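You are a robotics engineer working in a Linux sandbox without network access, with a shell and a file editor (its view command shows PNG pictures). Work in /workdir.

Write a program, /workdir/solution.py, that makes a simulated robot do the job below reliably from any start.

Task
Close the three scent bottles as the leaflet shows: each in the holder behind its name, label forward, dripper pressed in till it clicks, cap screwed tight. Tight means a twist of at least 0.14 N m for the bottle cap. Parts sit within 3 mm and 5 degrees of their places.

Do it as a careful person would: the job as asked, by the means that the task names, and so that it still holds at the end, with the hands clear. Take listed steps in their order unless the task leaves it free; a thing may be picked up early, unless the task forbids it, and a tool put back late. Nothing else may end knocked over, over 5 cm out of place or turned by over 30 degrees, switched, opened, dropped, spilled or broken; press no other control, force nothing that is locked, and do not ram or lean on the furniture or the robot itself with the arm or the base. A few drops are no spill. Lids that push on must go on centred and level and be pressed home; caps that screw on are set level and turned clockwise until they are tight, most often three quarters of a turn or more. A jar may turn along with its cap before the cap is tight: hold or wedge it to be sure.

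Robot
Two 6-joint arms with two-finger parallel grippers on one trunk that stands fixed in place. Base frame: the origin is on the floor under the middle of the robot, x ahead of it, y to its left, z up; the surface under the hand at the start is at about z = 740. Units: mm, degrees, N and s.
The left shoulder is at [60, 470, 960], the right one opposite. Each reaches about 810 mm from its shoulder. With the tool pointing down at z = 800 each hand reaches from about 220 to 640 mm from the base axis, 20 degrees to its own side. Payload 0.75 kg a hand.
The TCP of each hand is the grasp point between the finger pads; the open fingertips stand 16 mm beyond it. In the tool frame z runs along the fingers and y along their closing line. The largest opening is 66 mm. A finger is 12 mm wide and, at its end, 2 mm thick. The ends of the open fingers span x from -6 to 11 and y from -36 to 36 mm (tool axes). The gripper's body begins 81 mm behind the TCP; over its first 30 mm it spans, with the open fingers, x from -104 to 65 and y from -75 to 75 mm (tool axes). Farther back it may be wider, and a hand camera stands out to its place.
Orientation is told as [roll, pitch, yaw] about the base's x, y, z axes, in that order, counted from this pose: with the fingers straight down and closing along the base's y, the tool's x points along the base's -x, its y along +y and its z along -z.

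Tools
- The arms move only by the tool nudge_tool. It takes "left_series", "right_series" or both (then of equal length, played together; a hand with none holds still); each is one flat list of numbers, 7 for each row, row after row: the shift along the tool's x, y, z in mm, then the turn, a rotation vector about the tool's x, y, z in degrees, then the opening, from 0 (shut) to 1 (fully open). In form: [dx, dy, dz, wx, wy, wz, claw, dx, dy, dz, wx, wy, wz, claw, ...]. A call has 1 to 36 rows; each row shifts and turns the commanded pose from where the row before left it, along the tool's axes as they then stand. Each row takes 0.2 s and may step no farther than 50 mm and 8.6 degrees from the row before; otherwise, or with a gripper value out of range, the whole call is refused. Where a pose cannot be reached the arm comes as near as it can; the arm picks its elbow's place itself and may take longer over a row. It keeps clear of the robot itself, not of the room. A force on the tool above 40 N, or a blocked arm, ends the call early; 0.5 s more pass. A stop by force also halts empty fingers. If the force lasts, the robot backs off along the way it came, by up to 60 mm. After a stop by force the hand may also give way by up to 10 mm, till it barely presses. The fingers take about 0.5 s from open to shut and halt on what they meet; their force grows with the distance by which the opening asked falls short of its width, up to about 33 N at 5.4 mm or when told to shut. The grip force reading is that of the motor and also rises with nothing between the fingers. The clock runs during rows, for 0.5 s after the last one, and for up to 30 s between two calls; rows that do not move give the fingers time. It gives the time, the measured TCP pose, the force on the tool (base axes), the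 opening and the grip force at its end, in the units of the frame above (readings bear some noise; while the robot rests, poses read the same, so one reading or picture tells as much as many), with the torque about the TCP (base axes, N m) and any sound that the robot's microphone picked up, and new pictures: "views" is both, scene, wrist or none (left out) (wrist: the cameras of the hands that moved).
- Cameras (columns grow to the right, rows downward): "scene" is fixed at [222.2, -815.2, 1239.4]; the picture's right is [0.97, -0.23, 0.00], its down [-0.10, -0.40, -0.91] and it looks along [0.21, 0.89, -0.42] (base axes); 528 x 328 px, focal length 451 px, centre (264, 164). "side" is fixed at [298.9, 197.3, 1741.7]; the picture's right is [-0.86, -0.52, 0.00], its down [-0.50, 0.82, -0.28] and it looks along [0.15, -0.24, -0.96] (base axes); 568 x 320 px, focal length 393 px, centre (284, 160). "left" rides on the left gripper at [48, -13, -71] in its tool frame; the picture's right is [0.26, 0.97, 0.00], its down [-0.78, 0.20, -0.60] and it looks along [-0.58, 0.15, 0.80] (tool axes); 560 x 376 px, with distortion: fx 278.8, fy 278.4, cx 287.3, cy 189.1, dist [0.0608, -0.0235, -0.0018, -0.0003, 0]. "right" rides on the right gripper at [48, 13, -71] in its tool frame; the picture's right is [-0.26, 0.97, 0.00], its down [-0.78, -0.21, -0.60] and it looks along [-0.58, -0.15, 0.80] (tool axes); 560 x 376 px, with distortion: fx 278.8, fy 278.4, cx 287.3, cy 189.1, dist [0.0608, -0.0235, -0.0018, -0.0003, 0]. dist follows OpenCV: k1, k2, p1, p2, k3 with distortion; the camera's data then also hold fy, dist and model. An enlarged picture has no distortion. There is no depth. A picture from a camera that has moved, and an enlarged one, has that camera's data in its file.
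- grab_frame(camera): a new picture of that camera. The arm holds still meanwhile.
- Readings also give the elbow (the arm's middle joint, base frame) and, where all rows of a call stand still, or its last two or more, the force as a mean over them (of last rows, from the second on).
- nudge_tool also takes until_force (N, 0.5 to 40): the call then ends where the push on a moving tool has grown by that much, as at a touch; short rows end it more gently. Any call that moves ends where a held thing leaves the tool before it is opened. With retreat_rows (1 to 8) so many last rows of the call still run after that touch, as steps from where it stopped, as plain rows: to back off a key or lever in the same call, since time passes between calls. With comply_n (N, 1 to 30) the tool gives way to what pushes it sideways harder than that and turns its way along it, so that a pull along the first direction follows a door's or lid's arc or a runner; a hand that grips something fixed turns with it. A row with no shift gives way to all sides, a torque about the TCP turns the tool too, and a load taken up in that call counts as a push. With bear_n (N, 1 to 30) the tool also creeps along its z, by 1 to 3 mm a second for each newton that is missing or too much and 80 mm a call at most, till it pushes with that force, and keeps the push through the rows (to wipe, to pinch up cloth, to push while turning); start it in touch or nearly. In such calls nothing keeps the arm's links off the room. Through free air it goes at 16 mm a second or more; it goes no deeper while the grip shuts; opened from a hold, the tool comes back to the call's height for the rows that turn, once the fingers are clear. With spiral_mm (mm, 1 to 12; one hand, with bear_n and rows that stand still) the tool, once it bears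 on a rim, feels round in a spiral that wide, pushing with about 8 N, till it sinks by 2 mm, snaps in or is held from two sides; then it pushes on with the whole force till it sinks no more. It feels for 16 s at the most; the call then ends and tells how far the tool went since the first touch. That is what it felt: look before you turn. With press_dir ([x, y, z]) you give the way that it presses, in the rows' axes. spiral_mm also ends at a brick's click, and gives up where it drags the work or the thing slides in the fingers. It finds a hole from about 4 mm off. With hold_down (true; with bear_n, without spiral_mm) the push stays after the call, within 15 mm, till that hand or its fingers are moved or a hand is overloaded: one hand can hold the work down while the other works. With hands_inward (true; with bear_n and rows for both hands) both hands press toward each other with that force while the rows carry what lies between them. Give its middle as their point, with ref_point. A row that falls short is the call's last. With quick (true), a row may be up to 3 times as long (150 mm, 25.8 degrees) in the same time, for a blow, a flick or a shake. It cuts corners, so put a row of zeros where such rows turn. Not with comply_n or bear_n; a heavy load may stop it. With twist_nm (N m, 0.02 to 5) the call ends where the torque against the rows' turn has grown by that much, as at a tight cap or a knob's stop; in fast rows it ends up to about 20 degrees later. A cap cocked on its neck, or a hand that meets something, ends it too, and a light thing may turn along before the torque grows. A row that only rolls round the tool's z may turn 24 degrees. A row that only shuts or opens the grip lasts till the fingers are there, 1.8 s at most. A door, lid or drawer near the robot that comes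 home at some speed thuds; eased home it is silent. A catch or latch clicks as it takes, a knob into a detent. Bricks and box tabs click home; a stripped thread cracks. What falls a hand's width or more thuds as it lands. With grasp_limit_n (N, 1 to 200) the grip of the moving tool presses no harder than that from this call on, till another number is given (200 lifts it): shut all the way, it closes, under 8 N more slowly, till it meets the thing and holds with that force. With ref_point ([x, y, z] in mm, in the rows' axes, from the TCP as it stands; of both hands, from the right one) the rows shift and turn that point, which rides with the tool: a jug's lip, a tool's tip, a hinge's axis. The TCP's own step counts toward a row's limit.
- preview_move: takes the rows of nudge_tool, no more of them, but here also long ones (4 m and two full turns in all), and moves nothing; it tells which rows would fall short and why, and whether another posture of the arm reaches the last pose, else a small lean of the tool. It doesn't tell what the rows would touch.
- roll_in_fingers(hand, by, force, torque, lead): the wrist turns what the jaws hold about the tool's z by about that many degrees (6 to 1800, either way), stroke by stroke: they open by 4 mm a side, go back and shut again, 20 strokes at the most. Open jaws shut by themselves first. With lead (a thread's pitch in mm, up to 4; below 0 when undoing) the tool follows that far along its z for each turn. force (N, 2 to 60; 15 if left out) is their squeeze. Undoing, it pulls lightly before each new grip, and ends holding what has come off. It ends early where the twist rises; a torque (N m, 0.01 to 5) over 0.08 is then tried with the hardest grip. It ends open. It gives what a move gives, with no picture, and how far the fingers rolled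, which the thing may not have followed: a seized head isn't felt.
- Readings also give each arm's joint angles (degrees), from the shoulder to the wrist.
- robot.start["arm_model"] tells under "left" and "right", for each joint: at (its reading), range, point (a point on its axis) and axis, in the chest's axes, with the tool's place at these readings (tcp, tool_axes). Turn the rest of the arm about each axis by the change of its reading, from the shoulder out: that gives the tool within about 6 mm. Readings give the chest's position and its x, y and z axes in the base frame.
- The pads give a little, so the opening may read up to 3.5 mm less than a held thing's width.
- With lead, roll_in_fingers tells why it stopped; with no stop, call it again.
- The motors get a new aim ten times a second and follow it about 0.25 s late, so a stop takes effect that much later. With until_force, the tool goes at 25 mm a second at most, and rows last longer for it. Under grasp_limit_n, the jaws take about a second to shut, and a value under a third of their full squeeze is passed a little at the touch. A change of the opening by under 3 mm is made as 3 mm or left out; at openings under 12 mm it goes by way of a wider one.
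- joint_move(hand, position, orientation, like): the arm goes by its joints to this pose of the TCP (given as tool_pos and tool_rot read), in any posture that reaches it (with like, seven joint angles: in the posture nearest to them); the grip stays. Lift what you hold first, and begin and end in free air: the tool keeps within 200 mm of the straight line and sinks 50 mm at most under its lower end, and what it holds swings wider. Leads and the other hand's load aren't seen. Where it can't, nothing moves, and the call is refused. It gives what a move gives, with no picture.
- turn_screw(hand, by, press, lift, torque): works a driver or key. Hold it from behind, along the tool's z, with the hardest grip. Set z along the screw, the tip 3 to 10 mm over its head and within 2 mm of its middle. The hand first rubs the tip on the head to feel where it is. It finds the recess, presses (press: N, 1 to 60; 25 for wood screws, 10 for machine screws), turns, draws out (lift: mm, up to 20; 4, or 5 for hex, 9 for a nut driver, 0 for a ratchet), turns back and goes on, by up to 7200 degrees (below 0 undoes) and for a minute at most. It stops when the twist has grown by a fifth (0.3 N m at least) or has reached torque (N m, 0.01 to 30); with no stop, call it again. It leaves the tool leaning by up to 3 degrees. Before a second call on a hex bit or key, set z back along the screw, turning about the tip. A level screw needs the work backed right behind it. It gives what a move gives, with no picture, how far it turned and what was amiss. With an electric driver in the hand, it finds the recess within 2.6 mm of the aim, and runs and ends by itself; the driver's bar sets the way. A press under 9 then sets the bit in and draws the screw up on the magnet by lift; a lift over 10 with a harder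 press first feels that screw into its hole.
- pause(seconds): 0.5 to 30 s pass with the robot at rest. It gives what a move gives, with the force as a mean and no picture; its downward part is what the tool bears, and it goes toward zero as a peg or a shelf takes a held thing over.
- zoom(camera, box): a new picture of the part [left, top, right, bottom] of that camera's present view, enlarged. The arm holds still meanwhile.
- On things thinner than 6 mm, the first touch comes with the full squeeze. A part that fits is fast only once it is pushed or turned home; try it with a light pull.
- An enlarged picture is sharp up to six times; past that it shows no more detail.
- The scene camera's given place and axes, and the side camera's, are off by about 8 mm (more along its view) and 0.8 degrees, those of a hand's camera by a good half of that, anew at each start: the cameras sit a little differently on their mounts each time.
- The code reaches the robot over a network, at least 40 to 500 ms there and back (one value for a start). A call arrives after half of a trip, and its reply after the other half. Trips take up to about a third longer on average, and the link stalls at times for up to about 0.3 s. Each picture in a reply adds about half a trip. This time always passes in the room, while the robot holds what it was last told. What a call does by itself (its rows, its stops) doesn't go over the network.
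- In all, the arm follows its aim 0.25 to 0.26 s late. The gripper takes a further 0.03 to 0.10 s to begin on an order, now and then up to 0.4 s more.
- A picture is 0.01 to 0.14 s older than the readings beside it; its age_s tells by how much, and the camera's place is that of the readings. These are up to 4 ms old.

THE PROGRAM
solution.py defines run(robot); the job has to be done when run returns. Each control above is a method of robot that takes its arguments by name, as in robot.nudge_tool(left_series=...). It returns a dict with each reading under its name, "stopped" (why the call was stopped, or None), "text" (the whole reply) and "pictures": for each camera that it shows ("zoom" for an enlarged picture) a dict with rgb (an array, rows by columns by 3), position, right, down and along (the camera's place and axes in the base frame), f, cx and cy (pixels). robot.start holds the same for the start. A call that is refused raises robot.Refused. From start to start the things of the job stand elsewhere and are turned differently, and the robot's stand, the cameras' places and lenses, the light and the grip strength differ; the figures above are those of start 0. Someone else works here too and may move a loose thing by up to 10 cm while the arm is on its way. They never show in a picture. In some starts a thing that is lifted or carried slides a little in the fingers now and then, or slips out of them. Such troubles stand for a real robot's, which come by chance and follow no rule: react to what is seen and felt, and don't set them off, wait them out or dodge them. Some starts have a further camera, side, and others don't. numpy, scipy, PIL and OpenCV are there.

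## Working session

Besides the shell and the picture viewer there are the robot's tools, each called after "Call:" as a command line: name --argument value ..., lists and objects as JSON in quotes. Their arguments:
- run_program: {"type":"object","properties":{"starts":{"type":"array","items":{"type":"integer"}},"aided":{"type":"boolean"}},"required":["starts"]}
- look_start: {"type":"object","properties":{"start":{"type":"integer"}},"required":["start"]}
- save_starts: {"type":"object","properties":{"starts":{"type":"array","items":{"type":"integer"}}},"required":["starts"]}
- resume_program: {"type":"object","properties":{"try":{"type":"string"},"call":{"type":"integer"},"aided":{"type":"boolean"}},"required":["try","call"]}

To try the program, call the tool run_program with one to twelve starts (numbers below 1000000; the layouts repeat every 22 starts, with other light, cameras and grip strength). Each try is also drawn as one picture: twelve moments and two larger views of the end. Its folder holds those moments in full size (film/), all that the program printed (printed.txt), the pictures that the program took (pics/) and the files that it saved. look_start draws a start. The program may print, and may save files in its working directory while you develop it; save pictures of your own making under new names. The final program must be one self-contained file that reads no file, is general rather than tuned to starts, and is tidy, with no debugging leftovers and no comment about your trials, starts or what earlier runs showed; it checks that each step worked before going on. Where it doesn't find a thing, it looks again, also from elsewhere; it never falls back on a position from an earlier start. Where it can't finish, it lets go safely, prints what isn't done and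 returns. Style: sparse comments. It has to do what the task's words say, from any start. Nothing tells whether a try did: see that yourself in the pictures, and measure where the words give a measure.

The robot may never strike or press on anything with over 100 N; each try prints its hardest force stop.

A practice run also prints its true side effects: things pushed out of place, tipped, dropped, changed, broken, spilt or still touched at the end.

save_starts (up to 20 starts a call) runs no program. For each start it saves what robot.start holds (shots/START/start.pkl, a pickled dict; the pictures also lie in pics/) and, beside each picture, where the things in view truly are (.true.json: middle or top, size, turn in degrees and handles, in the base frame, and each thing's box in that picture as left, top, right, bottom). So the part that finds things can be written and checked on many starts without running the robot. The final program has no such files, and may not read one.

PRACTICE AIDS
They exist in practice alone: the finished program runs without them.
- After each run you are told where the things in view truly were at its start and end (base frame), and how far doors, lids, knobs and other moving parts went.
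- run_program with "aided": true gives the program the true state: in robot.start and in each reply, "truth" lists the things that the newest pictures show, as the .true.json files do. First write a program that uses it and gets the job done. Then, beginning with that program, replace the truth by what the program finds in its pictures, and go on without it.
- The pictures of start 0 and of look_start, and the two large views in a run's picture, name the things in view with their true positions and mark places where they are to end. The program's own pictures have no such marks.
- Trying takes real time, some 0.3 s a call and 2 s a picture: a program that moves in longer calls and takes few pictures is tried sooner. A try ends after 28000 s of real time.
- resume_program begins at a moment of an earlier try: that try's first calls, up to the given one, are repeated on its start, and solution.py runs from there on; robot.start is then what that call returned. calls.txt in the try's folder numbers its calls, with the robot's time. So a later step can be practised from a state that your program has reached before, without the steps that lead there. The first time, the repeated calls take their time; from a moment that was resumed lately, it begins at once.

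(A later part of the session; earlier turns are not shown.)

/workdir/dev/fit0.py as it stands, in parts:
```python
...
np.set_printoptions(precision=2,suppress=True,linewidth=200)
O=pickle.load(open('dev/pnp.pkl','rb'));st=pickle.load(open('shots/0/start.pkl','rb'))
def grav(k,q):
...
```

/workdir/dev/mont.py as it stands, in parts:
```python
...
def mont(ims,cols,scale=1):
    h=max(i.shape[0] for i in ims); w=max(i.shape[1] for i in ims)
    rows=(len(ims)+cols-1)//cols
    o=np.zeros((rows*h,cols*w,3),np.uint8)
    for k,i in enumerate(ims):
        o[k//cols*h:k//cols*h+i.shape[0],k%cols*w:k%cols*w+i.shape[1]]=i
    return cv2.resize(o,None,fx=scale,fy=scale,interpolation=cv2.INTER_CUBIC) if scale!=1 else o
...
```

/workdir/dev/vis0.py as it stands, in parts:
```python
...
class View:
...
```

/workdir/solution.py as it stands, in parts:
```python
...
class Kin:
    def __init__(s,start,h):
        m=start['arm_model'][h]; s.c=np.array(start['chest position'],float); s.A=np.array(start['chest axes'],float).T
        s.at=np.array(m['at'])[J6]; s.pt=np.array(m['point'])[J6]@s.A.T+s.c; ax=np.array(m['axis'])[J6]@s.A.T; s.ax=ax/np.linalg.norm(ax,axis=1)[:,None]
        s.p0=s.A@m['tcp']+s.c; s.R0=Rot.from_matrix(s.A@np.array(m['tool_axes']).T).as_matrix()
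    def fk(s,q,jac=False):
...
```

Call:
run_program --starts '[0]' --aided true

```text
start 0: the program ran to its end; ended at 186 s after 178 calls; force stops 0; side effects: none; picture: runs/005_start0/film.png
truly, at the start (base frame, mm): spearmint scent bottle middle [539.0, 193.0, 788.0], turned -77.0 degrees; eucalyptus scent bottle middle [631.0, 71.0, 788.0], turned -12.0 degrees; rosemary scent bottle middle [351.0, 125.0, 788.0], turned -63.0 degrees; dripper middle [405.0, -26.0, 752.0], turned -77.0 degrees; bottle cap middle [388.0, -213.0, 755.0], turned 76.0 degrees; dripper middle [344.0, -68.0, 752.0], turned 115.0 degrees; bottle cap middle [554.0, -212.0, 755.0], turned 72.0 degrees; dripper middle [489.0, -237.0, 752.0], turned 102.0 degrees; bottle cap middle [507.0, -283.0, 755.0], turned 104.0 degrees; foot cup middle [448.0, -410.0, 752.0], turned -86.0 degrees; square tube middle [618.0, -330.0, 790.0], turned -87.0 degrees
truly, at the end (base frame, mm): spearmint scent bottle middle [539.0, 193.0, 788.0], turned -77.0 degrees; eucalyptus scent bottle middle [631.0, 71.0, 788.0], turned -12.0 degrees; rosemary scent bottle middle [351.0, 125.0, 788.0], turned -63.0 degrees; dripper middle [405.0, -26.0, 752.0], turned -77.0 degrees; bottle cap middle [388.0, -213.0, 755.0], turned 76.0 degrees; dripper middle [344.0, -68.0, 752.0], turned 115.0 degrees; bottle cap middle [554.0, -212.0, 755.0], turned 72.0 degrees; dripper middle [489.0, -237.0, 752.0], turned 102.0 degrees; bottle cap middle [507.0, -283.0, 755.0], turned 104.0 degrees; square tube middle [618.0, -330.0, 790.0], turned -87.0 degrees; notched rail middle [423.0, 355.0, 750.0], turned -90.0 degrees; foot cup middle [448.0, -410.0, 752.0], turned -86.0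 degrees; notched rail middle [475.0, 355.0, 750.0], turned -90.0 degrees; pattern screen middle [543.0, -395.0, 750.0], turned -96.0 degrees; scent bottle leaflet middle [819.0, 77.0, 873.0], turned -85.0 degrees; light slat middle [448.0, 478.0, 749.0], turned 0.0 degrees
[-1.7 -0.6 -8.9] [ 0.1  1.1 -0.3] F [9.7, -6.0, -1.8] [-0.07, 0.02, 0.02] op 53.0 0.1 
left t 138.9 cmd [400. 250. 900.] err [-2.7 -0.4 -9.4] [ 0.   1.2 -0.2] F [10.5, -6.6, -1.6] [0.14, 0.13, -0.05] op 40.0 0.0 
left t 141.3 cmd [400. 250. 900.] err [-2.7  0.1 -9.2] [ 0.1  1.1 -0.2] F [5.6, -3.5, -3.0] [-0.13, -0.08, 0.02] op 30.1 0.1 
left t 143.6 cmd [400. 250. 900.] err [-3.2 -0.3 -9. ] [-0.1  1.2 -0.2] F [7.0, -5.3, -2.3] [0.09, 0.04, 0.04] op 20.1 0.1 
left t 145.7 cmd [400. 250. 900.] err [-2.9 -0.1 -8.5] [ 0.   1.1 -0.3] F [2.8, -1.5, -2.7] [-0.17, -0.17, 0.03] op 9.9 0.0 
left t 148.3 cmd [400. 250. 900.] err [-3.1 -0.3 -8.1] [-0.1  1.1 -0.2] F [7.9, -5.6, -2.8] [0.07, 0.05, -0.05] op 66.0 0.1 
right t 151.0 cmd [ 400. -200.  900.] err [-1.2 -2.8  3. ] [ 0.   0.2 -0.1] F [-8.0, -6.3, 0.4] [-0.13, 0.26, -0.02] op 66.0 0.1 
right t 152.6 cmd [ 400. -200.  900.] err [-0.3 -1.4  2.5] [ 0.1  0.1 -0.1] F [-7.8, -6.0, 0.5] [-0.15, 0.26, 0.01] op 66.0 0.0 
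right t 154.9 cmd [ 400. -200.  900.] err [-0.2 -0.5  2.8] [ 0.2  0.1 -0.1] F [-5.4, -3.8, 1.8] [-0.21, 0.21, 0.02] op 53.0 0.1 
right t 157.3 cmd [ 400. -200.  900.] err [-0.1  0.   2.8] [ 0.4  0.1 -0.2] F [-3.5, -3.5, 0.6] [-0.2, 0.19, 0.0] op 40.0 0.1 
right t 159.4 cmd [ 400. -200.  900.] err [ 0.7 -0.5  2.9] [ 0.1 -0.1 -0.3] F [-2.9, -1.7, 1.7] [-0.14, 0.21, 0.0] op 30.1 0.1 
right t 161.5 cmd [ 400. -200.  900.] err [1.  0.2 2.8] [ 0.2 -0.1 -0.3] F [-2.7, -2.1, 2.0] [-0.23, 0.21, -0.01] op 20.1 0.0 
right t 163.8 cmd [ 400. -200.  900.] err [1.2 0.7 2.8] [ 0.4 -0.2  0.1] F [-7.2, -6.8, -0.9] [0.19, -0.16, 0.01] op 9.9 0.1 
right t 166.6 cmd [ 400. -200.  900.] err [1.1 0.9 2.6] [ 0.4 -0.2  0.1] F [-1.9, -2.0, 0.7] [0.09, -0.02, -0.01] op 66.0 0.1 
right t 171.3 cmd [ 400. -230.  920.] err [ 1.3  1.6 -9.5] [-0.4  0.9 -0.2] F [9.7, 7.0, -2.1] [0.25, -0.19, -0.02] op 66.0 0.1 
right t 175.2 cmd [ 400. -230.  920.] err [-0.3  0.  -8.7] [-0.5  0.9  0.2] F [4.8, 2.8, -3.0] [0.14, -0.14, -0.01] op 66.0 0.1 
left t 177.8 cmd [400. 180. 960.] err [ 0.9  2.1 -9.5] [0.6 1.4 0.4] F [9.2, -6.7, -0.2] [0.16, 0.24, 0.03] op 66.0 0.1 
left t 180.1 cmd [400. 100. 960.] err [-2.5  1.4  4.1] [-0.3 -0.   0.1] F [-9.6, 6.4, -0.3] [0.04, -0.19, 0.18] op 66.0 0.0 
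right t 181.6 cmd [ 400. -130.  930.] err [ 2.2 -2.7  3.4] [ 0.3 -0.3  0.1] F [-8.6, -9.0, -2.2] [0.23, -0.15, 0.0] op 30.1 0.1 
right t 185.4 cmd [ 400. -130.  930.] err [ 1.4 -0.4  2.5] [ 0.3 -0.3 -0.7] F [-3.5, -4.8, -0.9] [0.21, -0.14, -0.03] op 30.1 0.1
```

```bash
cd /workdir; d=$(ls -d runs/* | tail -1); python3 - <<E
import pickle,numpy as np,sys,cv2,glob
sys.path.insert(0,'dev');from mont import mont
L,D=pickle.load(open('$d/log.pkl','rb'))
np.set_printoptions(precision=2,suppress=True,linewidth=250)
for k,v in D.items():
    print(k,'step sd',np.diff(v,axis=0).std(0))
    if k in('0.01','0.4','1hold'): print(v[:,6:].T)
f=sorted(glob.glob('$d/pics/*.png'))
cv2.imwrite('dev/m.png',mont([cv2.imread(x) for x in [f[5],f[11],f[19]]+f[-4:]],3))
E
```

```text
zero step sd [0.   0.01 0.02 0.   0.04 0.01 0.05 0.03 0.03]
0.01 step sd [0.01 0.01 0.01 0.01 0.01 0.01 0.04 0.03 0.04]
[[-1.3  -1.3  -1.3  -1.2  -1.2  -1.2  -1.1  -1.1  -1.1  -1.1  -1.1  -1.  ]
 [-0.1  -0.1  -0.1  -0.1  -0.1  -0.1   0.    0.    0.    0.    0.    0.  ]
 [ 0.61  0.62  0.63  0.64  0.65  0.66  0.55  0.44  0.43  0.42  0.41  0.4 ]]
0.1 step sd [0.02 0.02 0.04 0.11 0.07 0.12 0.11 0.07 0.15]
0.4 step sd [0.01 0.04 0.04 0.03 0.08 0.05 0.09 0.07 0.38]
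[[-0.9 -0.7 -0.7 -0.8 -0.9 -1.  -1.1 -1.2 -1.3 -1.3 -1.5 -1.5 -1.5 -1.5 -1.4 -1.4]
 [-0.4 -0.3 -0.2 -0.1 -0.1  0.   0.1  0.1  0.1  0.1  0.  -0.1 -0.1 -0.2 -0.2 -0.2]
 [ 0.4  1.   1.3  1.5  1.8  2.   2.2  2.5  2.   1.5  0.9  0.5  0.1 -0.3 -0.6 -1. ]]
1 step sd [0.02 0.09 0.08 0.06 0.11 0.08 0.29 0.31 1.17]
1slow step sd [0.01 0.08 0.09 0.03 0.15 0.06 0.35 0.29 1.17]
1until step sd [0.02 0.09 0.09 0.02 0.16 0.03 0.35 0.34 1.23]
1hold step sd [0.01 0.1  0.09 0.02 0.18 0.03 0.24 0.19 1.11]
[[-1.7 -1.6 -1.6 -1.3 -1.2 -1.1 -1.2 -1.3 -1.4 -2.  -2.1 -2.5]
 [ 0.1  0.1  0.1 -0.2 -0.4 -0.8 -0.7 -0.6 -0.5 -0.3 -0.2  0. ]
 [-2.7 -1.7 -0.7  0.4  1.4  2.5  1.2  0.1 -1.  -2.6 -3.5 -4.5]]
1quick step sd [0.   0.09 0.07 0.02 0.1  0.04 0.27 0.18 1.13]
```

View /workdir/dev/m.png

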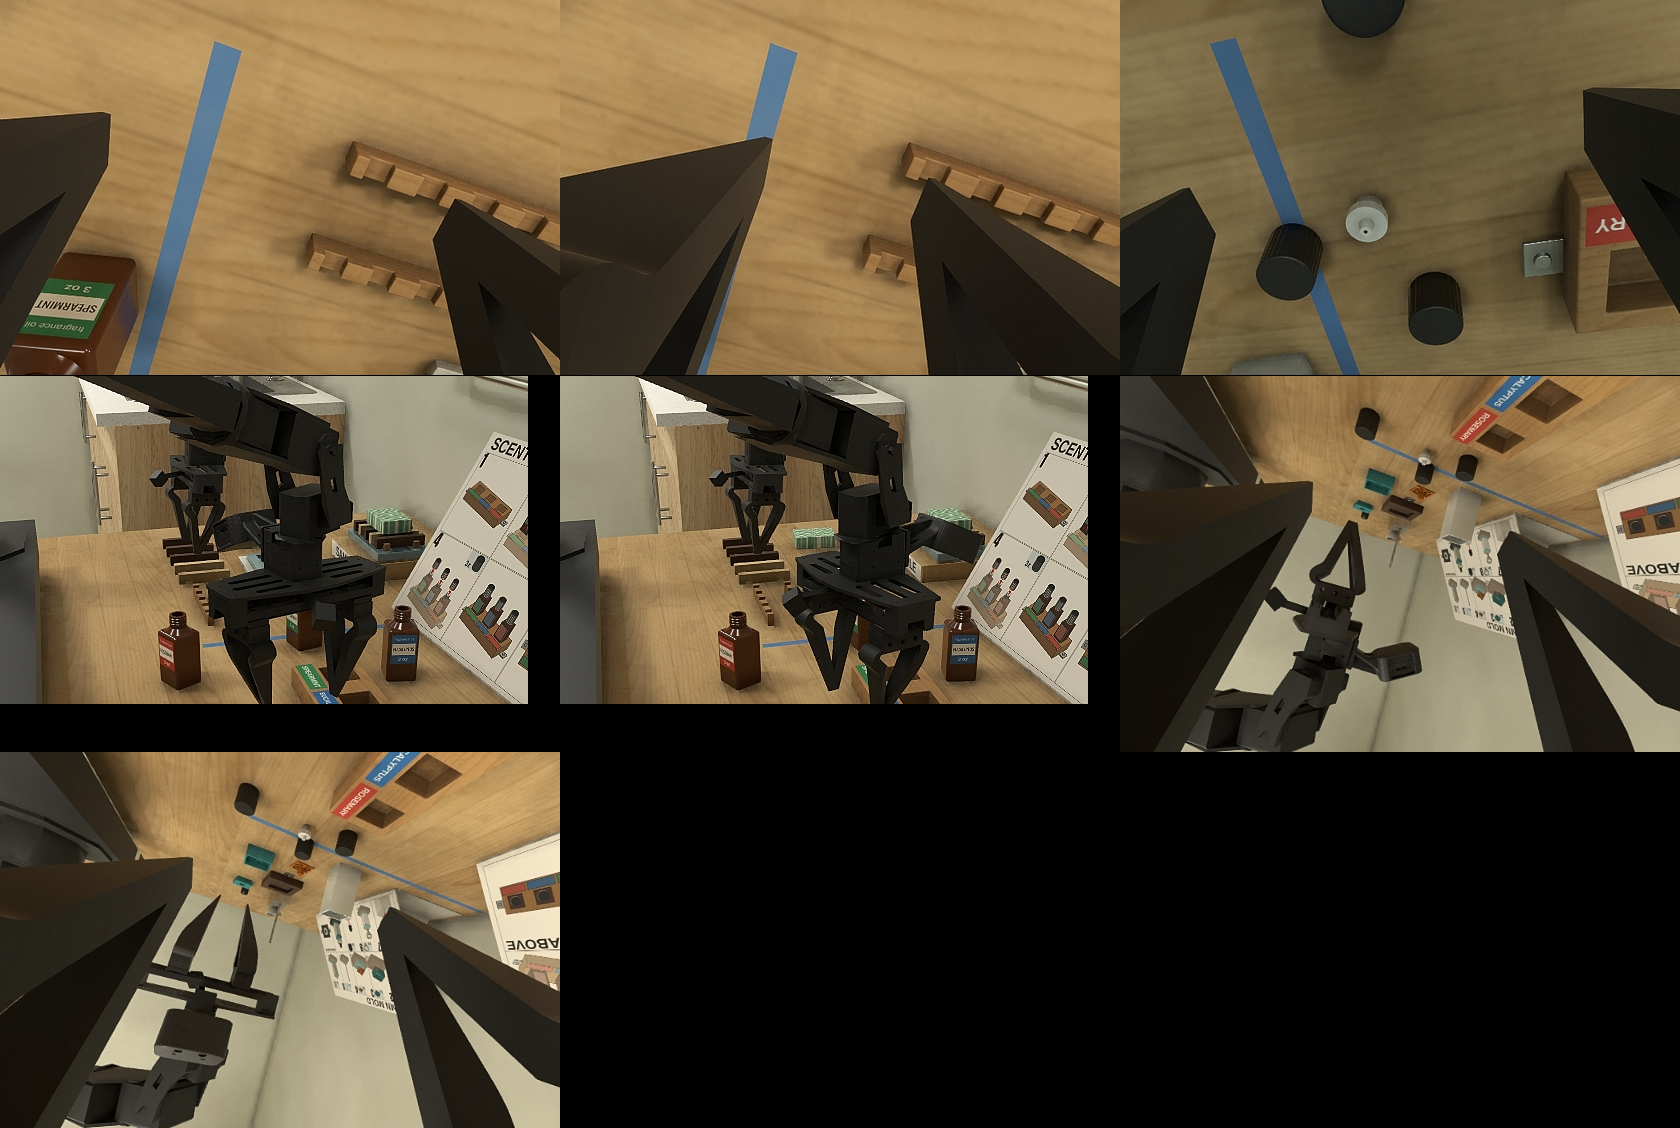

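```bash
cd /workdir; cat > dev/fing0.py <<'E'
import sys;sys.path.insert(0,'dev')
from vis0 import *;from kin0 import *;import pickle;from mont import mont
from scipy.optimize import least_squares
np.set_printoptions(precision=2,suppress=True,linewidth=200)
L,D=pickle.load(open('runs/005_start0/log.pkl','rb'))
ims=[]
for e in L:
    if e['tag']!='fz': continue
    v=View(e['pic']);h=e['h'];op=e['r'][h+'_opening']
    if op<15: continue
    g=cv2.resize(v.rgb,None,fx=4,fy=4,interpolation=cv2.INTER_CUBIC)
    m=(g[...,0]<(105 if h=='left' else 62)).astype('u1');m=cv2.morphologyEx(m,cv2.MORPH_OPEN,np.ones((3,3)))
    out=[]
    for c in cv2.findContours(m,cv2.RETR_EXTERNAL,cv2.CHAIN_APPROX_NONE)[0]:
        if cv2.contourArea(c)>100000:
            a=(cv2.approxPolyDP(c,4,True)[:,0]+.5)/4-.5;out.append([tuple(np.round(x,1).tolist()) for x in a if x[1]<260 or x[1]>372])
    if h=='left':print(h,op,round(v.f[0],1),v.c,[o if len(o)<14 else [p for p in o if p[1]<175] for o in out])
    if op in(66,30.1) and len(ims)<9: ims.append(cv2.resize((255*(v.rgb[50:300,:,::-1]/255)**.6).astype('u1'),None,fx=1.5,fy=1.5,interpolation=cv2.INTER_CUBIC))
cv2.imwrite('dev/m.png',mont([ims[i] for i in(0,1,3,4)],2))
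E
python3 dev/fing0.py
```

```text
left 66.0 492.5 [275.1 259.1] [[(347.6, 145.1), (343.1, 153.9), (344.4, 160.6), (341.4, 161.9), (336.6, 171.6), (394.1, 169.4), (393.6, 164.6), (389.1, 168.6), (349.4, 172.9), (356.9, 155.4), (355.1, 143.1), (356.9, 142.4), (352.9, 140.9), (348.9, 146.6)], [(109.9, 113.9), (100.6, 111.6), (-0.4, 118.9), (107.4, 164.9)], [(216.6, 42.1), (214.1, 42.6), (159.9, 254.1), (128.6, 374.4), (148.1, 373.9), (240.1, 51.1)]]
left 53.0 492.5 [275.1 259.1] [[(346.6, 142.4), (343.1, 146.9), (339.9, 157.9), (336.4, 162.1), (336.1, 167.9), (333.6, 170.6), (392.9, 167.1), (391.9, 163.6), (389.4, 164.4), (384.6, 171.4), (383.6, 170.1), (379.1, 174.6), (362.1, 174.9), (348.6, 174.6), (347.1, 172.4), (355.1, 154.4), (354.1, 143.4), (362.9, 144.6), (371.6, 147.6), (373.6, 149.9), (378.4, 149.4), (351.6, 139.9), (347.9, 143.9)], [(237.9, 50.4), (211.9, 41.4), (142.6, 173.1), (147.6, 123.1), (137.9, 120.9), (-0.4, 136.4)]]
left 40.0 492.5 [275.1 259.1] [[(349.9, 143.6), (342.1, 151.6), (392.1, 170.1), (391.1, 167.1), (388.1, 168.1), (354.6, 157.4), (351.9, 143.9)], [(237.6, 54.1), (214.4, 45.1), (211.9, 45.4), (180.1, 170.4), (179.9, 161.6), (184.4, 131.9), (177.9, 129.9), (-0.4, 157.6), (-0.4, 374.4), (111.4, 374.4), (126.9, 374.4), (146.1, 374.4)]]
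left 30.1 492.5 [275.1 259.1] [[(348.6, 142.1), (344.4, 150.1), (342.6, 149.6), (340.4, 153.1), (390.1, 170.9), (389.4, 166.1), (387.1, 166.4), (344.9, 174.9), (352.9, 156.4), (350.9, 143.1)], [(235.6, 52.6), (210.4, 44.1), (186.4, 137.4), (189.1, 139.1), (-0.4, 177.6), (-0.4, 374.4), (145.4, 374.4), (203.6, 185.4), (211.9, 138.1), (205.1, 135.6), (211.4, 137.1), (212.9, 135.6)]]
left 20.1 492.5 [275.1 259.1] [[(349.1, 144.6), (346.1, 149.9), (344.6, 149.4), (342.4, 152.6), (341.4, 164.1), (338.4, 165.1), (337.9, 172.4), (390.6, 173.4), (390.6, 168.1), (387.4, 168.6), (379.9, 174.6), (348.1, 171.4), (353.6, 158.4), (351.6, 146.1), (354.4, 146.4)], [(237.4, 55.1), (211.9, 46.1), (184.6, 153.1), (186.4, 154.1), (238.9, 145.1), (230.6, 143.4), (212.6, 148.1), (206.6, 148.1), (210.6, 146.6), (212.9, 141.9)]]
left 66.0 492.5 [275.1 259.1] [[(343.1, 147.1), (335.1, 165.4), (335.1, 170.1), (332.1, 174.1), (390.9, 170.1), (389.6, 166.9), (387.1, 167.9), (379.4, 173.9), (353.6, 157.1), (351.9, 150.1), (353.1, 148.4), (350.4, 143.1), (345.9, 148.1), (345.1, 146.4)], [(237.4, 54.1), (213.6, 45.1), (211.1, 46.1), (107.4, 165.1), (110.1, 114.1), (97.9, 111.6), (-0.4, 118.9)]]
```

View /workdir/dev/m.png

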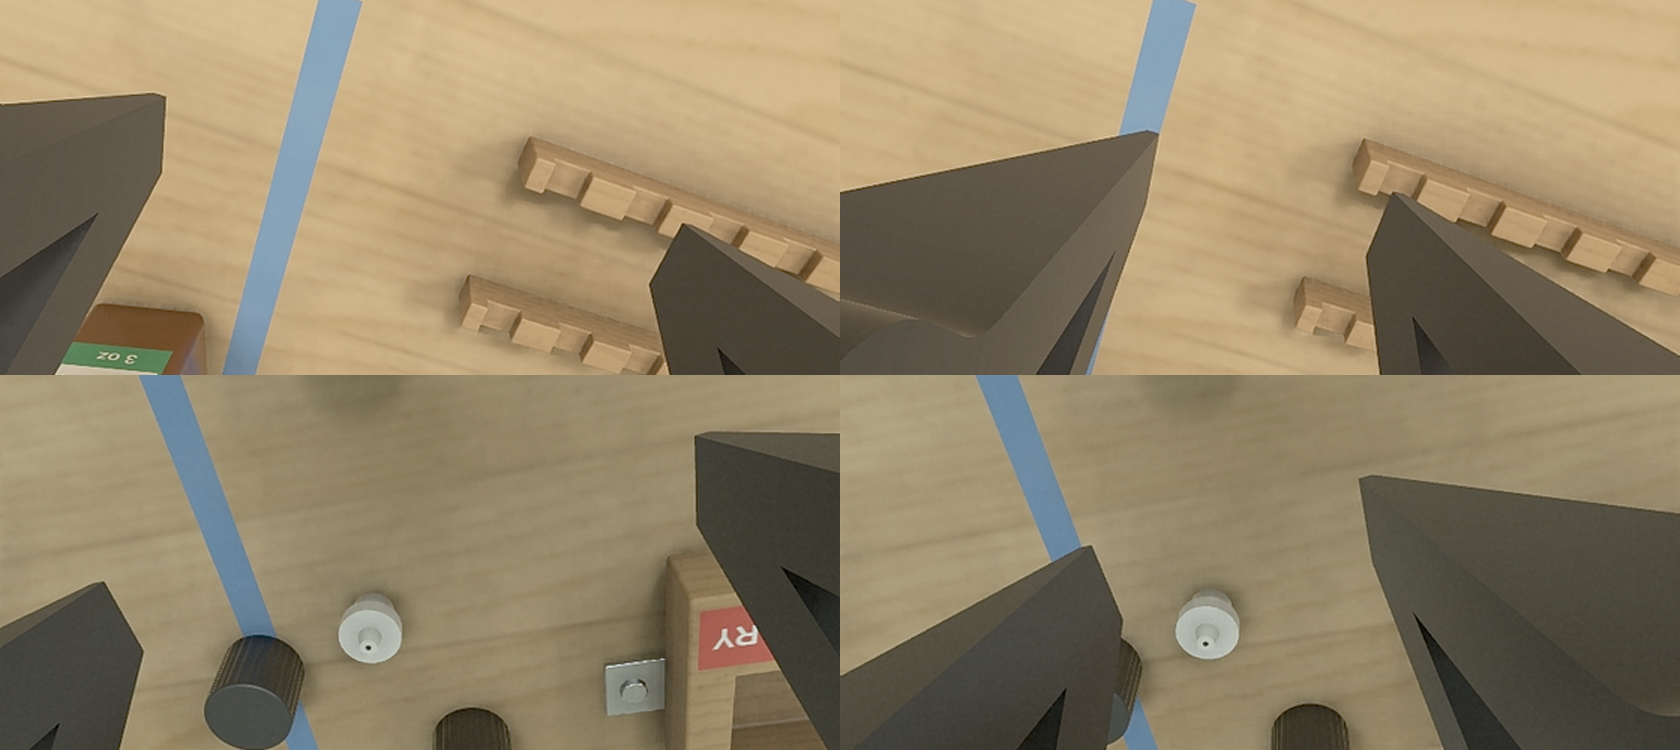

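```bash
cd /workdir; mkdir -p src
cat > src/a_base.py <<'E'
"""Seat three scent bottles in their holder, press in the drippers and screw on the caps."""
import itertools

import cv2
import numpy as np
from scipy import ndimage
from scipy.optimize import least_squares
from scipy.spatial.transform import Rotation

TABLE = 740.0
UP = np.array([0.0, 0.0, 1.0])
TOOL_DOWN = np.diag([-1.0, 1.0, -1.0])
SCENTS = ("spearmint", "eucalyptus", "rosemary")


class Trouble(Exception):
    """A step did not work out."""


# ---------------------------------------------------------------- geometry

def vec(*values):
    return np.array(values, float)


def norm(v):
    return np.linalg.norm(v, axis=-1)


def unit(v):
    return v / np.maximum(norm(v), 1e-9)[..., None]


def wrap(angle, period=360.0):
    return (angle + period / 2) % period - period / 2


def turn(degrees):
    return Rotation.from_rotvec(degrees, degrees=True).as_matrix()


def turn_of(matrix):
    return Rotation.from_matrix(matrix).as_rotvec(degrees=True)


def heading_of(v):
    return np.degrees(np.arctan2(v[..., 1], v[..., 0]))


def tool_axes(heading, tilt):
    """Fingers leaning by tilt from straight down towards heading, their closing line level."""
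    heading, tilt = np.broadcast_arrays(heading, tilt)
    angles = np.stack([-tilt, heading], -1).reshape(-1, 2)
    return (Rotation.from_euler("yz", angles, degrees=True).as_matrix() @ TOOL_DOWN).reshape(heading.shape + (3, 3))


class Pose:
    def __init__(self, R=np.eye(3), p=(0, 0, 0)):
        self.R, self.p = np.array(R, float), np.array(p, float)

    def __matmul__(self, other):
        return Pose(self.R @ other.R, self.R @ other.p + self.p)

    def __call__(self, points):
        return points @ self.R.T + self.p

    def inv(self):
        return Pose(self.R.T, -self.p @ self.R)

    def shifted(self, shift):
        return Pose(self.R, self.p + shift)

    def turned(self, degrees, pivot):
        Q = turn(degrees)
        return Pose(Q @ self.R, Q @ (self.p - pivot) + pivot)

    @property
    def yaw(self):
        return float(heading_of(self.R[:, 0]))

    @property
    def lean(self):
        return float(np.degrees(np.arccos(np.clip(self.R[2, 2], -1, 1))))


def standing(x, y, z=TABLE, yaw=0.0):
    return Pose(turn(UP * yaw), (x, y, z))


E
cat > src/b_shapes.py <<'E'
# ---------------------------------------------------------------- shapes

DARK, AMBER, PALE = vec(-0.7, -0.7, 0), vec(-0.2, -0.9, -0.4), vec(-0.3, 0.1, 1.0)
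TAG_COLOURS = (vec(-1, 1, 0), vec(-1, 0, 1), vec(1, -1.2, 0))


def ring(radius, z, n=40):
    a = np.arange(n) * 2 * np.pi / n
    return np.c_[radius * np.cos(a), radius * np.sin(a), np.full(n, z)]


def lathe(*profile):
    return np.vstack([ring(radius, z) for radius, z in profile])


def box(x, y, z):
    return np.array(list(itertools.product(x, y, z)), float)


def rounded_box(half, height, r):
    ball = unit(np.array([v for v in itertools.product((0, 0.5, 1), repeat=3) if max(v) == 1]))
    corner = ball * r + vec(half - r, half - r, height / 2 - r)
    return np.vstack([corner * s for s in box((-1, 1), (-1, 1), (-1, 1))]) + UP * height / 2


def rectangle_mark(centre, u, v, colour, step=4.0):
    """Edge samples of a flat patch with half sides u and v, seen from the side of u x v."""
    points, outward = [], []
    for a, b in ((u, v), (-u, v), (v, u), (-v, u)):
        along = np.linspace(2.5 - norm(b), norm(b) - 2.5, int(2 * norm(b) / step))
        points += [centre + a + s * unit(b) for s in along]
        outward += [unit(a)] * len(along)
    return np.array(points), np.array(outward), unit(np.cross(u, v)), colour


def circle_mark(radius, z, colour):
    return ring(radius, z, 28), ring(1, 0, 28), UP, colour


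class Shape:
    """Convex parts that make the outline, and flat marks on the surface."""

    def __init__(self, parts, colour=None, marks=()):
        self.parts, self.colour, self.marks = parts, colour, list(marks)
        self.points = np.vstack(parts)
        self.middle = (self.points.min(0) + self.points.max(0)) / 2
        self.height = self.points[:, 2].max()


HOLDER_HEIGHT, POCKET_PITCH, POCKET_HALF, TAG_AHEAD = 28.0, 72.0, 20.8, 37.0
BOTTLE_HEIGHT = 96.0


def holder_shape(order):
    marks = []
    for slot, scent in enumerate(order):
        y = (1 - slot) * POCKET_PITCH
        marks.append(rectangle_mark(vec(-TAG_AHEAD, y, HOLDER_HEIGHT + 0.3), vec(11.05, 0, 0), vec(0, 33, 0),
                                    TAG_COLOURS[scent]))
        marks.append(rectangle_mark(vec(0, y, HOLDER_HEIGHT), vec(POCKET_HALF, 0, 0), vec(0, POCKET_HALF, 0), DARK))
    return Shape([box((-52, 34), (-108, 108), (0, HOLDER_HEIGHT))], marks=marks)


def bottle_shape(scent=None):
    """The label is on the -x face."""
    marks = [circle_mark(7.5, BOTTLE_HEIGHT, DARK)]
    if scent is not None:
        marks.append(rectangle_mark(vec(-20.1, 0, 37), vec(0, 0, 22), vec(0, 16, 0), LABEL_COLOURS[scent]))
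    parts = [rounded_box(20, 72, 3), lathe((18, 72), (11, 80)), lathe((11.5, 80), (11.5, BOTTLE_HEIGHT))]
    return Shape(parts, AMBER, marks)


LABEL_COLOURS = (vec(-0.5, 1, 0), vec(-0.5, 0, 1), vec(1, 0, 0))
CAP = Shape([lathe((15, 0), (15, 29), (14, 30))], DARK)
DRIPPER = Shape([lathe((6.5, 0), (7.5, 1), (7.5, 10)), lathe((10.5, 10), (10.5, 17)), lathe((4, 17), (2.7, 24))], PALE)
FINGER_EDGES = np.array([[[6, 1.5, 16], [14, 8, -14]], [[6, 0, 16], [-6, 0, 16]], [[-6, 0, 16], [-14, 0, -14]]], float)
FINGER = np.array([[6, 0, 16], [-6, 0, 16], [6, 2, 16], [-6, 2, 16], [24, 0, -50], [-24, 0, -50], [24, 20, -50],
                   [-24, 20, -50]], float)


def finger_parts(opening):
    return [(FINGER + vec(0, opening / 2, 0)) * vec(1, side, 1) for side in (-1, 1)]


class Body:
    """A shape at a pose; slack is the doubt in its turn (degrees) and place (mm), about its pivot."""

    def __init__(self, shape, pose, slack=(0,) * 6, pivot=None):
        self.shape, self.pose, self.slack = shape, pose, np.array(slack, float)
        self.pivot = shape.middle if pivot is None else pivot
        self.match, self.seen = 0.0, 0

    def solids(self):
        return [self.pose(part) for part in self.shape.parts]


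E
cat > src/c_view.py <<'E'
# ---------------------------------------------------------------- pictures and model fitting

def camera_pose(picture):
    axes = np.array([picture["right"], picture["down"], picture["along"]]).T
    return Pose(Rotation.from_matrix(axes).as_matrix(), picture["position"])


def sample(image, uv, border=0.0):
    flat = np.ascontiguousarray(uv, np.float32).reshape(-1, 2)
    size = len(flat)
    grid = np.pad(flat, ((0, -size % 512 + 512), (0, 0))).reshape(-1, 512, 2)
    out = cv2.remap(image, grid, None, cv2.INTER_LINEAR, borderValue=(border,) * 3)
    return out.reshape(-1, *image.shape[2:])[:size].reshape(uv.shape[:-1] + image.shape[2:])


def depth_inside(polygon, points):
    """How far the points lie inside a convex polygon; negative outside."""
    side = unit(np.roll(polygon, -1, 0) - polygon)
    inward = np.c_[-side[:, 1], side[:, 0]]
    return (points @ inward.T - (polygon * inward).sum(1)).min(1)


class View:
    """A picture with its camera's pose; screens are solids, such as fingers, that spoil edges."""

    def __init__(self, picture, pose=None, slack=(0,) * 6, screens=()):
        self.rgb = np.asarray(picture["rgb"])
        self.image = cv2.GaussianBlur(self.rgb.astype(np.float32), (0, 0), 0.7)
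        self.focal = vec(picture["f"], picture.get("fy") or picture["f"])
        self.centre = vec(picture["cx"], picture["cy"])
        self.size = vec(self.rgb.shape[1], self.rgb.shape[0])
        dist = picture.get("dist")
        self.dist = None if dist is None else np.array(dist, float)
        self.pose = pose or camera_pose(picture)
        self.slack, self.screens = np.array(slack, float), list(screens)

    def flat(self, points):
        local = (points - self.pose.p) @ self.pose.R
        return local[..., :2] / np.maximum(local[..., 2:], 1e-3)

    def depth(self, points):
        return (points - self.pose.p) @ self.pose.R[:, 2]

    def pixel(self, xy):
        xy = np.clip(xy, -30, 30)
        if self.dist is not None:
            k1, k2, p1, p2 = self.dist[:4]
            x, y = np.clip(xy[..., 0], -2, 2), np.clip(xy[..., 1], -2, 2)
            r2 = np.minimum(x * x + y * y, 2.2)
            xy = xy * (1 + k1 * r2 + k2 * r2 * r2)[..., None] + np.stack(
                [2 * p1 * x * y + p2 * (r2 + 2 * x * x), p1 * (r2 + 2 * y * y) + 2 * p2 * x * y], -1)
        return xy * self.focal + self.centre

    def project(self, points):
        return self.pixel(self.flat(points))

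    def within(self, uv, margin=2.0):
        return ((uv >= margin) & (uv <= self.size - 1 - margin)).all(-1)

    def hull(self, points):
        """The outline of a convex solid, and the points that make it."""
        points = points[self.depth(points) > 3]
        if len(points) < 4:
            return None, None
        xy = self.flat(points)
        index = cv2.convexHull((xy * 1000).astype(np.float32), returnPoints=False)[:, 0]
        index = index[norm(xy[index] - xy[np.roll(index, 1)]) > 1e-6]
        return (xy[index], points[index]) if len(index) > 2 else (None, None)

    def mask(self, solids, grow=2):
        out = np.zeros(self.rgb.shape[:2], np.uint8)
        for solid in solids:
            polygon, _ = self.hull(solid)
            if polygon is not None:
                dense = polygon[:, None] + np.linspace(0, 1, 8)[:-1, None] * (np.roll(polygon, -1, 0) - polygon)[:, None]
                cv2.fillPoly(out, [np.round(self.pixel(dense.reshape(-1, 2))).astype(np.int32)], 1)
        return cv2.dilate(out, np.ones((2 * grow + 1,) * 2, np.uint8)) > 0


def outline_samples(view, body, others, spacing):
    """Visible edge samples of a body: points, outward directions in the picture, colour weights."""
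    hulls = [view.hull(solid) for solid in body.solids()]
    if any(polygon is None for polygon, _ in hulls):
        return None
    margin = 1.5 / view.focal[0]
    points, outward, colours = [np.zeros((0, 3))], [np.zeros((0, 2))], [np.zeros((0, 3))]
    for k, (polygon, corners) in enumerate(hulls if body.shape.colour is not None else ()):
        side = np.roll(polygon, -1, 0) - polygon
        ends = np.cumsum(norm(side)) * view.focal[0]
        at = np.linspace(0, ends[-1], int(np.clip(ends[-1] / spacing, 12, 140)), endpoint=False)
        i = np.searchsorted(ends, at, side="right")
        share = 1 - (ends[i] - at) / (norm(side)[i] * view.focal[0])
        found = corners[i] + share[:, None] * (np.roll(corners, -1, 0)[i] - corners[i])
        keep = np.ones(len(found), bool)
        for other, _ in hulls[:k] + hulls[k + 1:]:
            keep &= depth_inside(other, view.flat(found)) < -margin
        points.append(found[keep])
        outward.append(unit(side[i][keep])[:, ::-1] * vec(1, -1))
        colours.append(np.tile(body.shape.colour, (keep.sum(), 1)))
    for where, out, facing, colour in body.shape.marks:
        where, out, facing = body.pose(where), out @ body.pose.R.T, body.pose.R @ facing
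        if unit(view.pose.p - where.mean(0)) @ facing > 0.22:
            xy = view.flat(where)
            across = unit(view.flat(where + 0.2 * np.cross(out, facing)) - xy)[:, ::-1] * vec(1, -1)
            points.append(where)
            outward.append(across * np.sign(((view.flat(where + 0.2 * out) - xy) * across).sum(1))[:, None])
            colours.append(np.tile(colour, (len(where), 1)))
    points, outward, colours = np.vstack(points), np.vstack(outward), np.vstack(colours)
    xy = view.flat(points)
    keep = view.within(view.pixel(xy), 4)
    for polygon, distance in others:
        if keep.any():
            keep &= (depth_inside(polygon, xy) < -2.5 * margin) | (view.depth(points) < distance)
    return (points[keep], outward[keep], colours[keep]) if keep.sum() > 3 else None


def find_edges(view, uv, outward, colours, reach):
    """Offsets along the normals to the best colour step, and how clear each step is."""
    steps = np.arange(-np.ceil(reach) - 1.5, np.ceil(reach) + 1.6, 0.5)
    tangent = outward[:, ::-1] * vec(1, -1)
    grid = (uv[:, None, None] + steps[:, None, None] * outward[:, None, None]
            + vec(-1.2, 0, 1.2)[:, None] * tangent[:, None, None])
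    profile = sample(view.image, np.clip(grid, 0, view.size - 1)).mean(2)
    change = (profile[:, :-3] - profile[:, 3:]) / (profile.mean((1, 2)) + 25)[:, None, None]
    score = np.maximum((change * colours[:, None]).sum(2), 0.35 * norm(change))
    at = (steps[:-3] + steps[3:]) / 2
    peak = np.zeros(score.shape, bool)
    peak[:, 1:-1] = (score[:, 1:-1] >= score[:, :-2]) & (score[:, 1:-1] > score[:, 2:])
    worth = np.where(peak, np.sqrt(score) * np.exp(-0.4 * (at / reach) ** 2), 0)
    rows, i = np.arange(len(uv)), np.clip(worth.argmax(1), 1, len(at) - 2)
    before, best, after = score[rows, i - 1], score[rows, i], score[rows, i + 1]
    offset = at[i] + 0.25 * np.clip((before - after) / np.minimum(before - 2 * best + after, -1e-6), -1, 1)
    return offset, np.where(peak[rows, i], np.clip((best - 0.02) / 0.06, 0, 1), 0)


def edge_rows(view, points, outward):
    """Change of the edge offsets for a shift of the points, in pixels for each mm."""
    uv = view.project(points)
    return np.stack([((view.project(points + 0.1 * axis) - uv) * outward).sum(1) * 10 for axis in np.eye(3)], 1)


def adjust(views, bodies, reaches=(4, 2.5, 1.5, 1, 1), blockers=()):
    """Move bodies and cameras, each within its slack, till the models lie on the pictures' edges."""
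    items = list(bodies) + list(views)
    anchor = bodies[0].pose(bodies[0].pivot)
    slack = np.concatenate([item.slack for item in items])
    free = slack > 0
    moved = np.zeros(len(slack))
    for reach in reaches:
        pivots = [body.pose(body.pivot) for body in bodies] + [anchor] * len(views)
        rows, offsets, weights, scales, owners = [], [], [], [], []
        for v, view in enumerate(views, len(bodies)):
            screens = [(view.hull(solid)[0], -1e9, None) for solid in view.screens]
            screens += [(view.hull(solid)[0], view.depth(solid.mean(0)), body)
                        for body in list(bodies) + list(blockers) for solid in body.solids()]
            for b, body in enumerate(bodies):
                others = [(polygon, far) for polygon, far, owner in screens if polygon is not None and owner is not body]
                found = outline_samples(view, body, others, 5.0)
                if found is None:
                    continue
                points, outward, colours = found
                zoom = view.focal[0] / np.median(view.depth(points))
                offset, clear = find_edges(view, view.project(points), outward, colours, np.clip(reach * zoom, 2, 30))
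                shift = edge_rows(view, points, outward)
                row = np.zeros((len(points), len(slack)))
                for k, sign in ((b, 1), (v, -1)):
                    row[:, 6 * k:6 * k + 6] = sign * np.c_[np.radians(np.cross(points - pivots[k], shift)), shift]
                rows.append(row[:, free])
                offsets.append(offset)
                weights.append(clear)
                scales.append(np.full(len(points), 0.35 + 0.1 * zoom))
                owners.append(np.full(len(points), b))
        for body in bodies:
            body.match, body.seen = 0.0, 0
        if not rows:
            return
        A, r, clear, scale, owner = (np.concatenate(x) for x in (rows, offsets, weights, scales, owners))
        step = np.zeros(len(slack))
        rest = r
        for soft in max(reach, 1) * vec(2, 1.5, 1, 0.8, 0.7, 0.6) if free.any() else ():
            w = 0.25 * clear / scale ** 2 / (1 + (rest / (scale * soft * 1.5)) ** 2) ** 1.5
            prior = slack[free] ** -2
            step[free] = np.linalg.solve((A.T * w) @ A + np.diag(prior), (A.T * w) @ r - prior * moved[free])
            rest = r - A @ step[free]
        moved += step
        for k, item in enumerate(items):
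            item.pose = item.pose.turned(step[6 * k:6 * k + 3], pivots[k]).shifted(step[6 * k + 3:6 * k + 6])
        good = (np.abs(rest) < 2 * scale) * clear
        for b, body in enumerate(bodies):
            body.seen = int((owner == b).sum())
            body.match = float(good[owner == b].mean()) if body.seen else 0.0


E
cat > dev/build.py <<'E'
import sys,glob
src=''.join(open(f).read() for f in sorted(glob.glob('/workdir/src/*.py')))
open('/workdir/dev/core.py','w').write(src)
if len(sys.argv)>1:
    extra=''.join(open('/workdir/dev/'+f).read() for f in sys.argv[1:] if f!='final')
    open('/workdir/solution.py','w').write(src+extra)
E
python3 dev/build.py
cat > dev/fing1.py <<'E'
import sys;sys.path.insert(0,'dev')
from core import *;import pickle
np.set_printoptions(precision=2,suppress=True,linewidth=200)
L,D=pickle.load(open('runs/005_start0/log.pkl','rb'));st=pickle.load(open('shots/0/start.pkl','rb'))
E=[e for e in L if e['tag']=='fz' and e['r'][e['h']+'_opening']>25]
nom={}
for h in('left','right'):
    m=st['arm_model'][h];T=Pose(Rotation.from_matrix(np.array(m['tool_axes']).T).as_matrix(),np.array(m['tcp'])+st['chest position']);nom[h]=T.inv()@camera_pose(st['pictures'][h])
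V=[View(e['pic'],nom[e['h']]) for e in E]
def cam(h,x):
    c=x[8:14] if h=='left' else x[14:20];return Pose(turn(c[:3])@nom[h].R,nom[h].p+c[3:])
def lines(x):
    w,t,xa,ya,xd,yd,zb,x0=x[:8]
    return np.array([[[x0+w,t,16+zb],[x0+xa,ya,-14]],[[x0+w,0,16+zb],[x0-w,0,16]],[[x0-w,0,16],[x0-xd,yd,-14]]])
S=np.linspace(.12,.88,12)[:,None]
def pts(x,op):
    P=[];Q=[]
    for s in(-1,1):
        for a,b in lines(x):
            P.append((a+S*(b-a)+[0,op/2,0])*[1,s,1]);Q.append((a+(S+.01)*(b-a)+[0,op/2,0])*[1,s,1])
    return np.vstack(P),np.vstack(Q)
x=np.r_[6,1.5,14,8,14,0,0,0,np.zeros(12)];x[17:20]=[0,0,0];x0=x.copy()
for reach in(40,30,20,10,5,3,3):
    M=[]
    for v,e in zip(V,E):
        op=e['r'][e['h']+'_opening'];v.pose=cam(e['h'],x);P,Q=pts(x,op);uv=v.project(P);n=unit(v.project(Q)-uv)[:,::-1]*[1,-1]
        ins=np.repeat([v.project(vec(0,s*(op/2+1),0)) for s in(-1,1)],36,0);n*=np.sign(((uv-ins)*n).sum(1))[:,None]
        o,c=find_edges(v,uv,n,np.tile(DARK,(72,1)),reach);M.append((uv+o[:,None]*n,n,c*v.within(uv,5)))
    def f(x):
        r=[]
        for v,e,(m,n,c) in zip(V,E,M):
            v.pose=cam(e['h'],x);r.append(((v.project(pts(x,e['r'][e['h']+'_opening'])[0])-m)*n).sum(1)*c)
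        return np.r_[np.concatenate(r),(x-x0)*np.r_[[.01]*6,1,10,[3]*3,[.01]*3,[3]*3,[.01]*3]]
    o=least_squares(f,x,loss='soft_l1',f_scale=reach/8);x=o.x
    print(x,np.percentile(np.abs(o.fun),[50,90]))
print(lines(x));print(o.fun[:-20].reshape(len(E),6,12).mean(2))
E
python3 dev/fing1.py
```

```text
[  4.54   3.44   6.93  13.25  26.94   3.7    0.87   0.    -2.11   9.87  -0.49 -20.74  -4.13   0.09   0.27  -0.03  -2.62  -3.37  -3.86  12.26] [ 2.66 28.95]
[  4.47   1.99  11.43  12.91  19.58   3.74   6.18   0.    -0.53   3.35  -0.02 -10.51  -1.35   3.97  -4.88  -1.25  -5.73   0.43 -14.12  20.38] [ 1.26 10.05]
[  4.66   3.86  12.56  11.6   14.62   2.39   0.58   0.    -0.2    1.02   0.24  -7.01  -0.59   3.05  -5.76  -0.71  -6.05  -0.7  -15.67  20.84] [0.54 8.62]
[  4.47   5.36  12.69  11.39  15.05   2.8   -0.1    0.    -0.07   0.92   0.28  -6.62  -0.38   2.65  -4.83  -2.91  -5.25   1.07 -13.91  22.69] [0.2  4.42]
[  4.68   4.09  12.05  12.68  14.88   2.71   0.07   0.     0.     0.63   0.2   -6.41  -0.33   2.91  -3.85  -6.22  -4.04   3.45 -11.62  25.45] [0.09 1.43]
[  4.82   3.16  11.19  13.31  15.41   2.67  -0.01   0.    -0.     1.45   0.16  -7.79  -0.37   2.3   -3.43  -7.11  -3.52   3.66 -10.6   26.18] [0.07 0.76]
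[ 4.9   2.55 11.24 13.45 15.31  2.66 -0.01  0.   -0.01  1.14  0.14 -7.44 -0.39  2.51 -3.09 -8.38 -2.94  4.39 -9.6  27.25] [0.06 0.69]
[[[  4.9    2.55  15.99]
  [ 11.24  13.45 -14.  ]]

 [[  4.9    0.    15.99]
  [ -4.9    0.    16.  ]]

 [[ -4.9    0.    16.  ]
  [-15.31   2.66 -14.  ]]]
[[ 0.02  0.2   0.03 -0.46  0.06 -0.04]
 [-0.01 -0.04 -0.03 -0.61 -0.02  0.03]
 [-0.06 -0.17  0.02 -0.06 -0.12  0.14]
 [ 0.03 -0.67 -0.38  0.16 -0.41 -0.07]
 [ 0.02  0.2   0.09 -0.04  0.06 -0.05]
 [ 0.11 -0.03  0.    0.    0.22 -0.01]
 [-0.24 -0.21  0.    0.01  0.52 -0.4 ]
 [-0.08 -0.15 -0.07 -0.01  0.18  0.2 ]
 [ 0.6  -0.05 -0.01 -0.13 -0.34  0.02]
 [ 0.11 -0.03  0.    0.    0.02 -0.08]]
```

```bash
cd /workdir; cat > dev/fing2.py <<'E'
exec(open('dev/fing1.py').read().split('x=np.r_[6')[0])
obs={'left':[(66,-1,(109.9,113.9),(107.4,164.9)),(66,1,(454.5,200),(433.3,240)),(30.1,-1,(211.9,138.1),(203.6,185.4)),(30.1,1,(368.7,178.7),(350.7,222))],
'right':[(66,-1,(69.3,188),(95.3,234)),(66,1,(463.3,90.7),(464.7,150)),(30.1,-1,(168,164),(188.7,214)),(30.1,1,(346,118.7),(354.7,172.7))]}
for h in obs:
    v=[v for v,e in zip(V,E) if e['h']==h][0]
    def f(x):
        v.pose=Pose(turn(x[:3])@nom[h].R,nom[h].p+x[3:6]);r=[]
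        for op,s,B,C in obs[h]: r+=[*(v.project(vec(x[6],s*(op/2+x[7]),16))-B),*(v.project(vec(-x[6],s*(op/2+x[7]),16))-C)]
        return np.r_[r,x[:3]*2]
    o=least_squares(f,np.r_[np.zeros(6),6,0]);print(h,o.x,o.fun)
E
python3 dev/fing2.py
```

```text
left [ 0.14  0.04 -0.12 -6.2  -0.37  3.8   4.94 -0.02] [ 0.66 -0.05 -0.34 -0.81  0.73 -0.18 -0.58  0.23  0.27  1.09 -0.98  1.03  0.14 -0.43 -0.   -0.95  0.29  0.07 -0.24]
right [ -0.15   0.02  -0.25 -13.28  -2.45  11.85   4.9   -0.16] [-0.07  0.07  0.43  0.25 -0.24 -0.31  0.18 -0.96 -0.39 -0.33 -0.2  -1.17 -0.36  0.82  0.74  1.6  -0.29  0.03 -0.49]
```

```bash
cd /workdir; sed -i 's/^x=np.r_\[6.*/x=np.r_[4.9,1.8,12,12,14,0,0,3.5,0,0,0,-2.7,-.4,3.8,0,0,0,-9.8,-2.4,11.8];x0=x.copy()/; s/for reach in(40,30,20,10,5,3,3)/for reach in(12,8,5,3,3)/; s/\[\.01\]\*6,1,10/[.01]*5,30,1,30/' dev/fing1.py; python3 dev/fing1.py
```

```text
[ 5.04  1.72 11.75 13.27 14.    2.11  0.    3.5  -0.03  0.24  0.12 -2.77 -0.41  3.19 -0.49 -0.24 -0.51 -9.09 -2.97 11.27] [0.15 0.85]
[ 5.06  1.65 11.53 13.84 14.34  2.36 -0.03  3.5   0.04  0.16  0.14 -2.66 -0.32  3.2  -0.29 -0.22 -0.41 -9.17 -2.61 11.3 ] [0.13 0.51]
[ 5.05  1.65 11.41 14.15 14.55  2.46 -0.01  3.5  -0.01  0.15  0.12 -2.66 -0.4   3.24 -0.23 -0.21 -0.4  -9.2  -2.52 11.32] [0.1  0.46]
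[ 5.03  1.7  11.37 14.32 14.71  2.54  0.01  3.5  -0.03  0.14  0.11 -2.63 -0.44  3.27 -0.18 -0.23 -0.38 -9.18 -2.44 11.37] [0.1  0.42]
[ 5.04  1.69 11.38 14.31 14.71  2.54  0.    3.5  -0.02  0.14  0.12 -2.63 -0.42  3.27 -0.19 -0.23 -0.38 -9.18 -2.45 11.36] [0.1  0.43]
[[[  8.54   1.69  16.  ]
  [ 14.88  14.31 -14.  ]]

 [[  8.54   0.    16.  ]
  [ -1.54   0.    16.  ]]

 [[ -1.54   0.    16.  ]
  [-11.21   2.54 -14.  ]]]
[[ 0.    0.15  0.05 -0.36  0.05 -0.05]
 [ 0.02 -0.07  0.01 -0.36 -0.03  0.05]
 [-0.05 -0.2   0.13 -0.11 -0.12  0.16]
 [ 0.05 -0.69 -0.27  0.15 -0.44 -0.01]
 [ 0.    0.16  0.1   0.01  0.07 -0.06]
 [-0.03  0.09 -0.03 -0.    0.26 -0.07]
 [-0.03 -0.01  0.04  0.   -0.03 -0.2 ]
 [ 0.02 -0.1   0.03 -0.08 -0.24  0.04]
 [ 0.17 -0.48 -0.16 -0.05 -0.71 -0.13]
 [-0.04  0.1  -0.03  0.    0.27 -0.05]]
```

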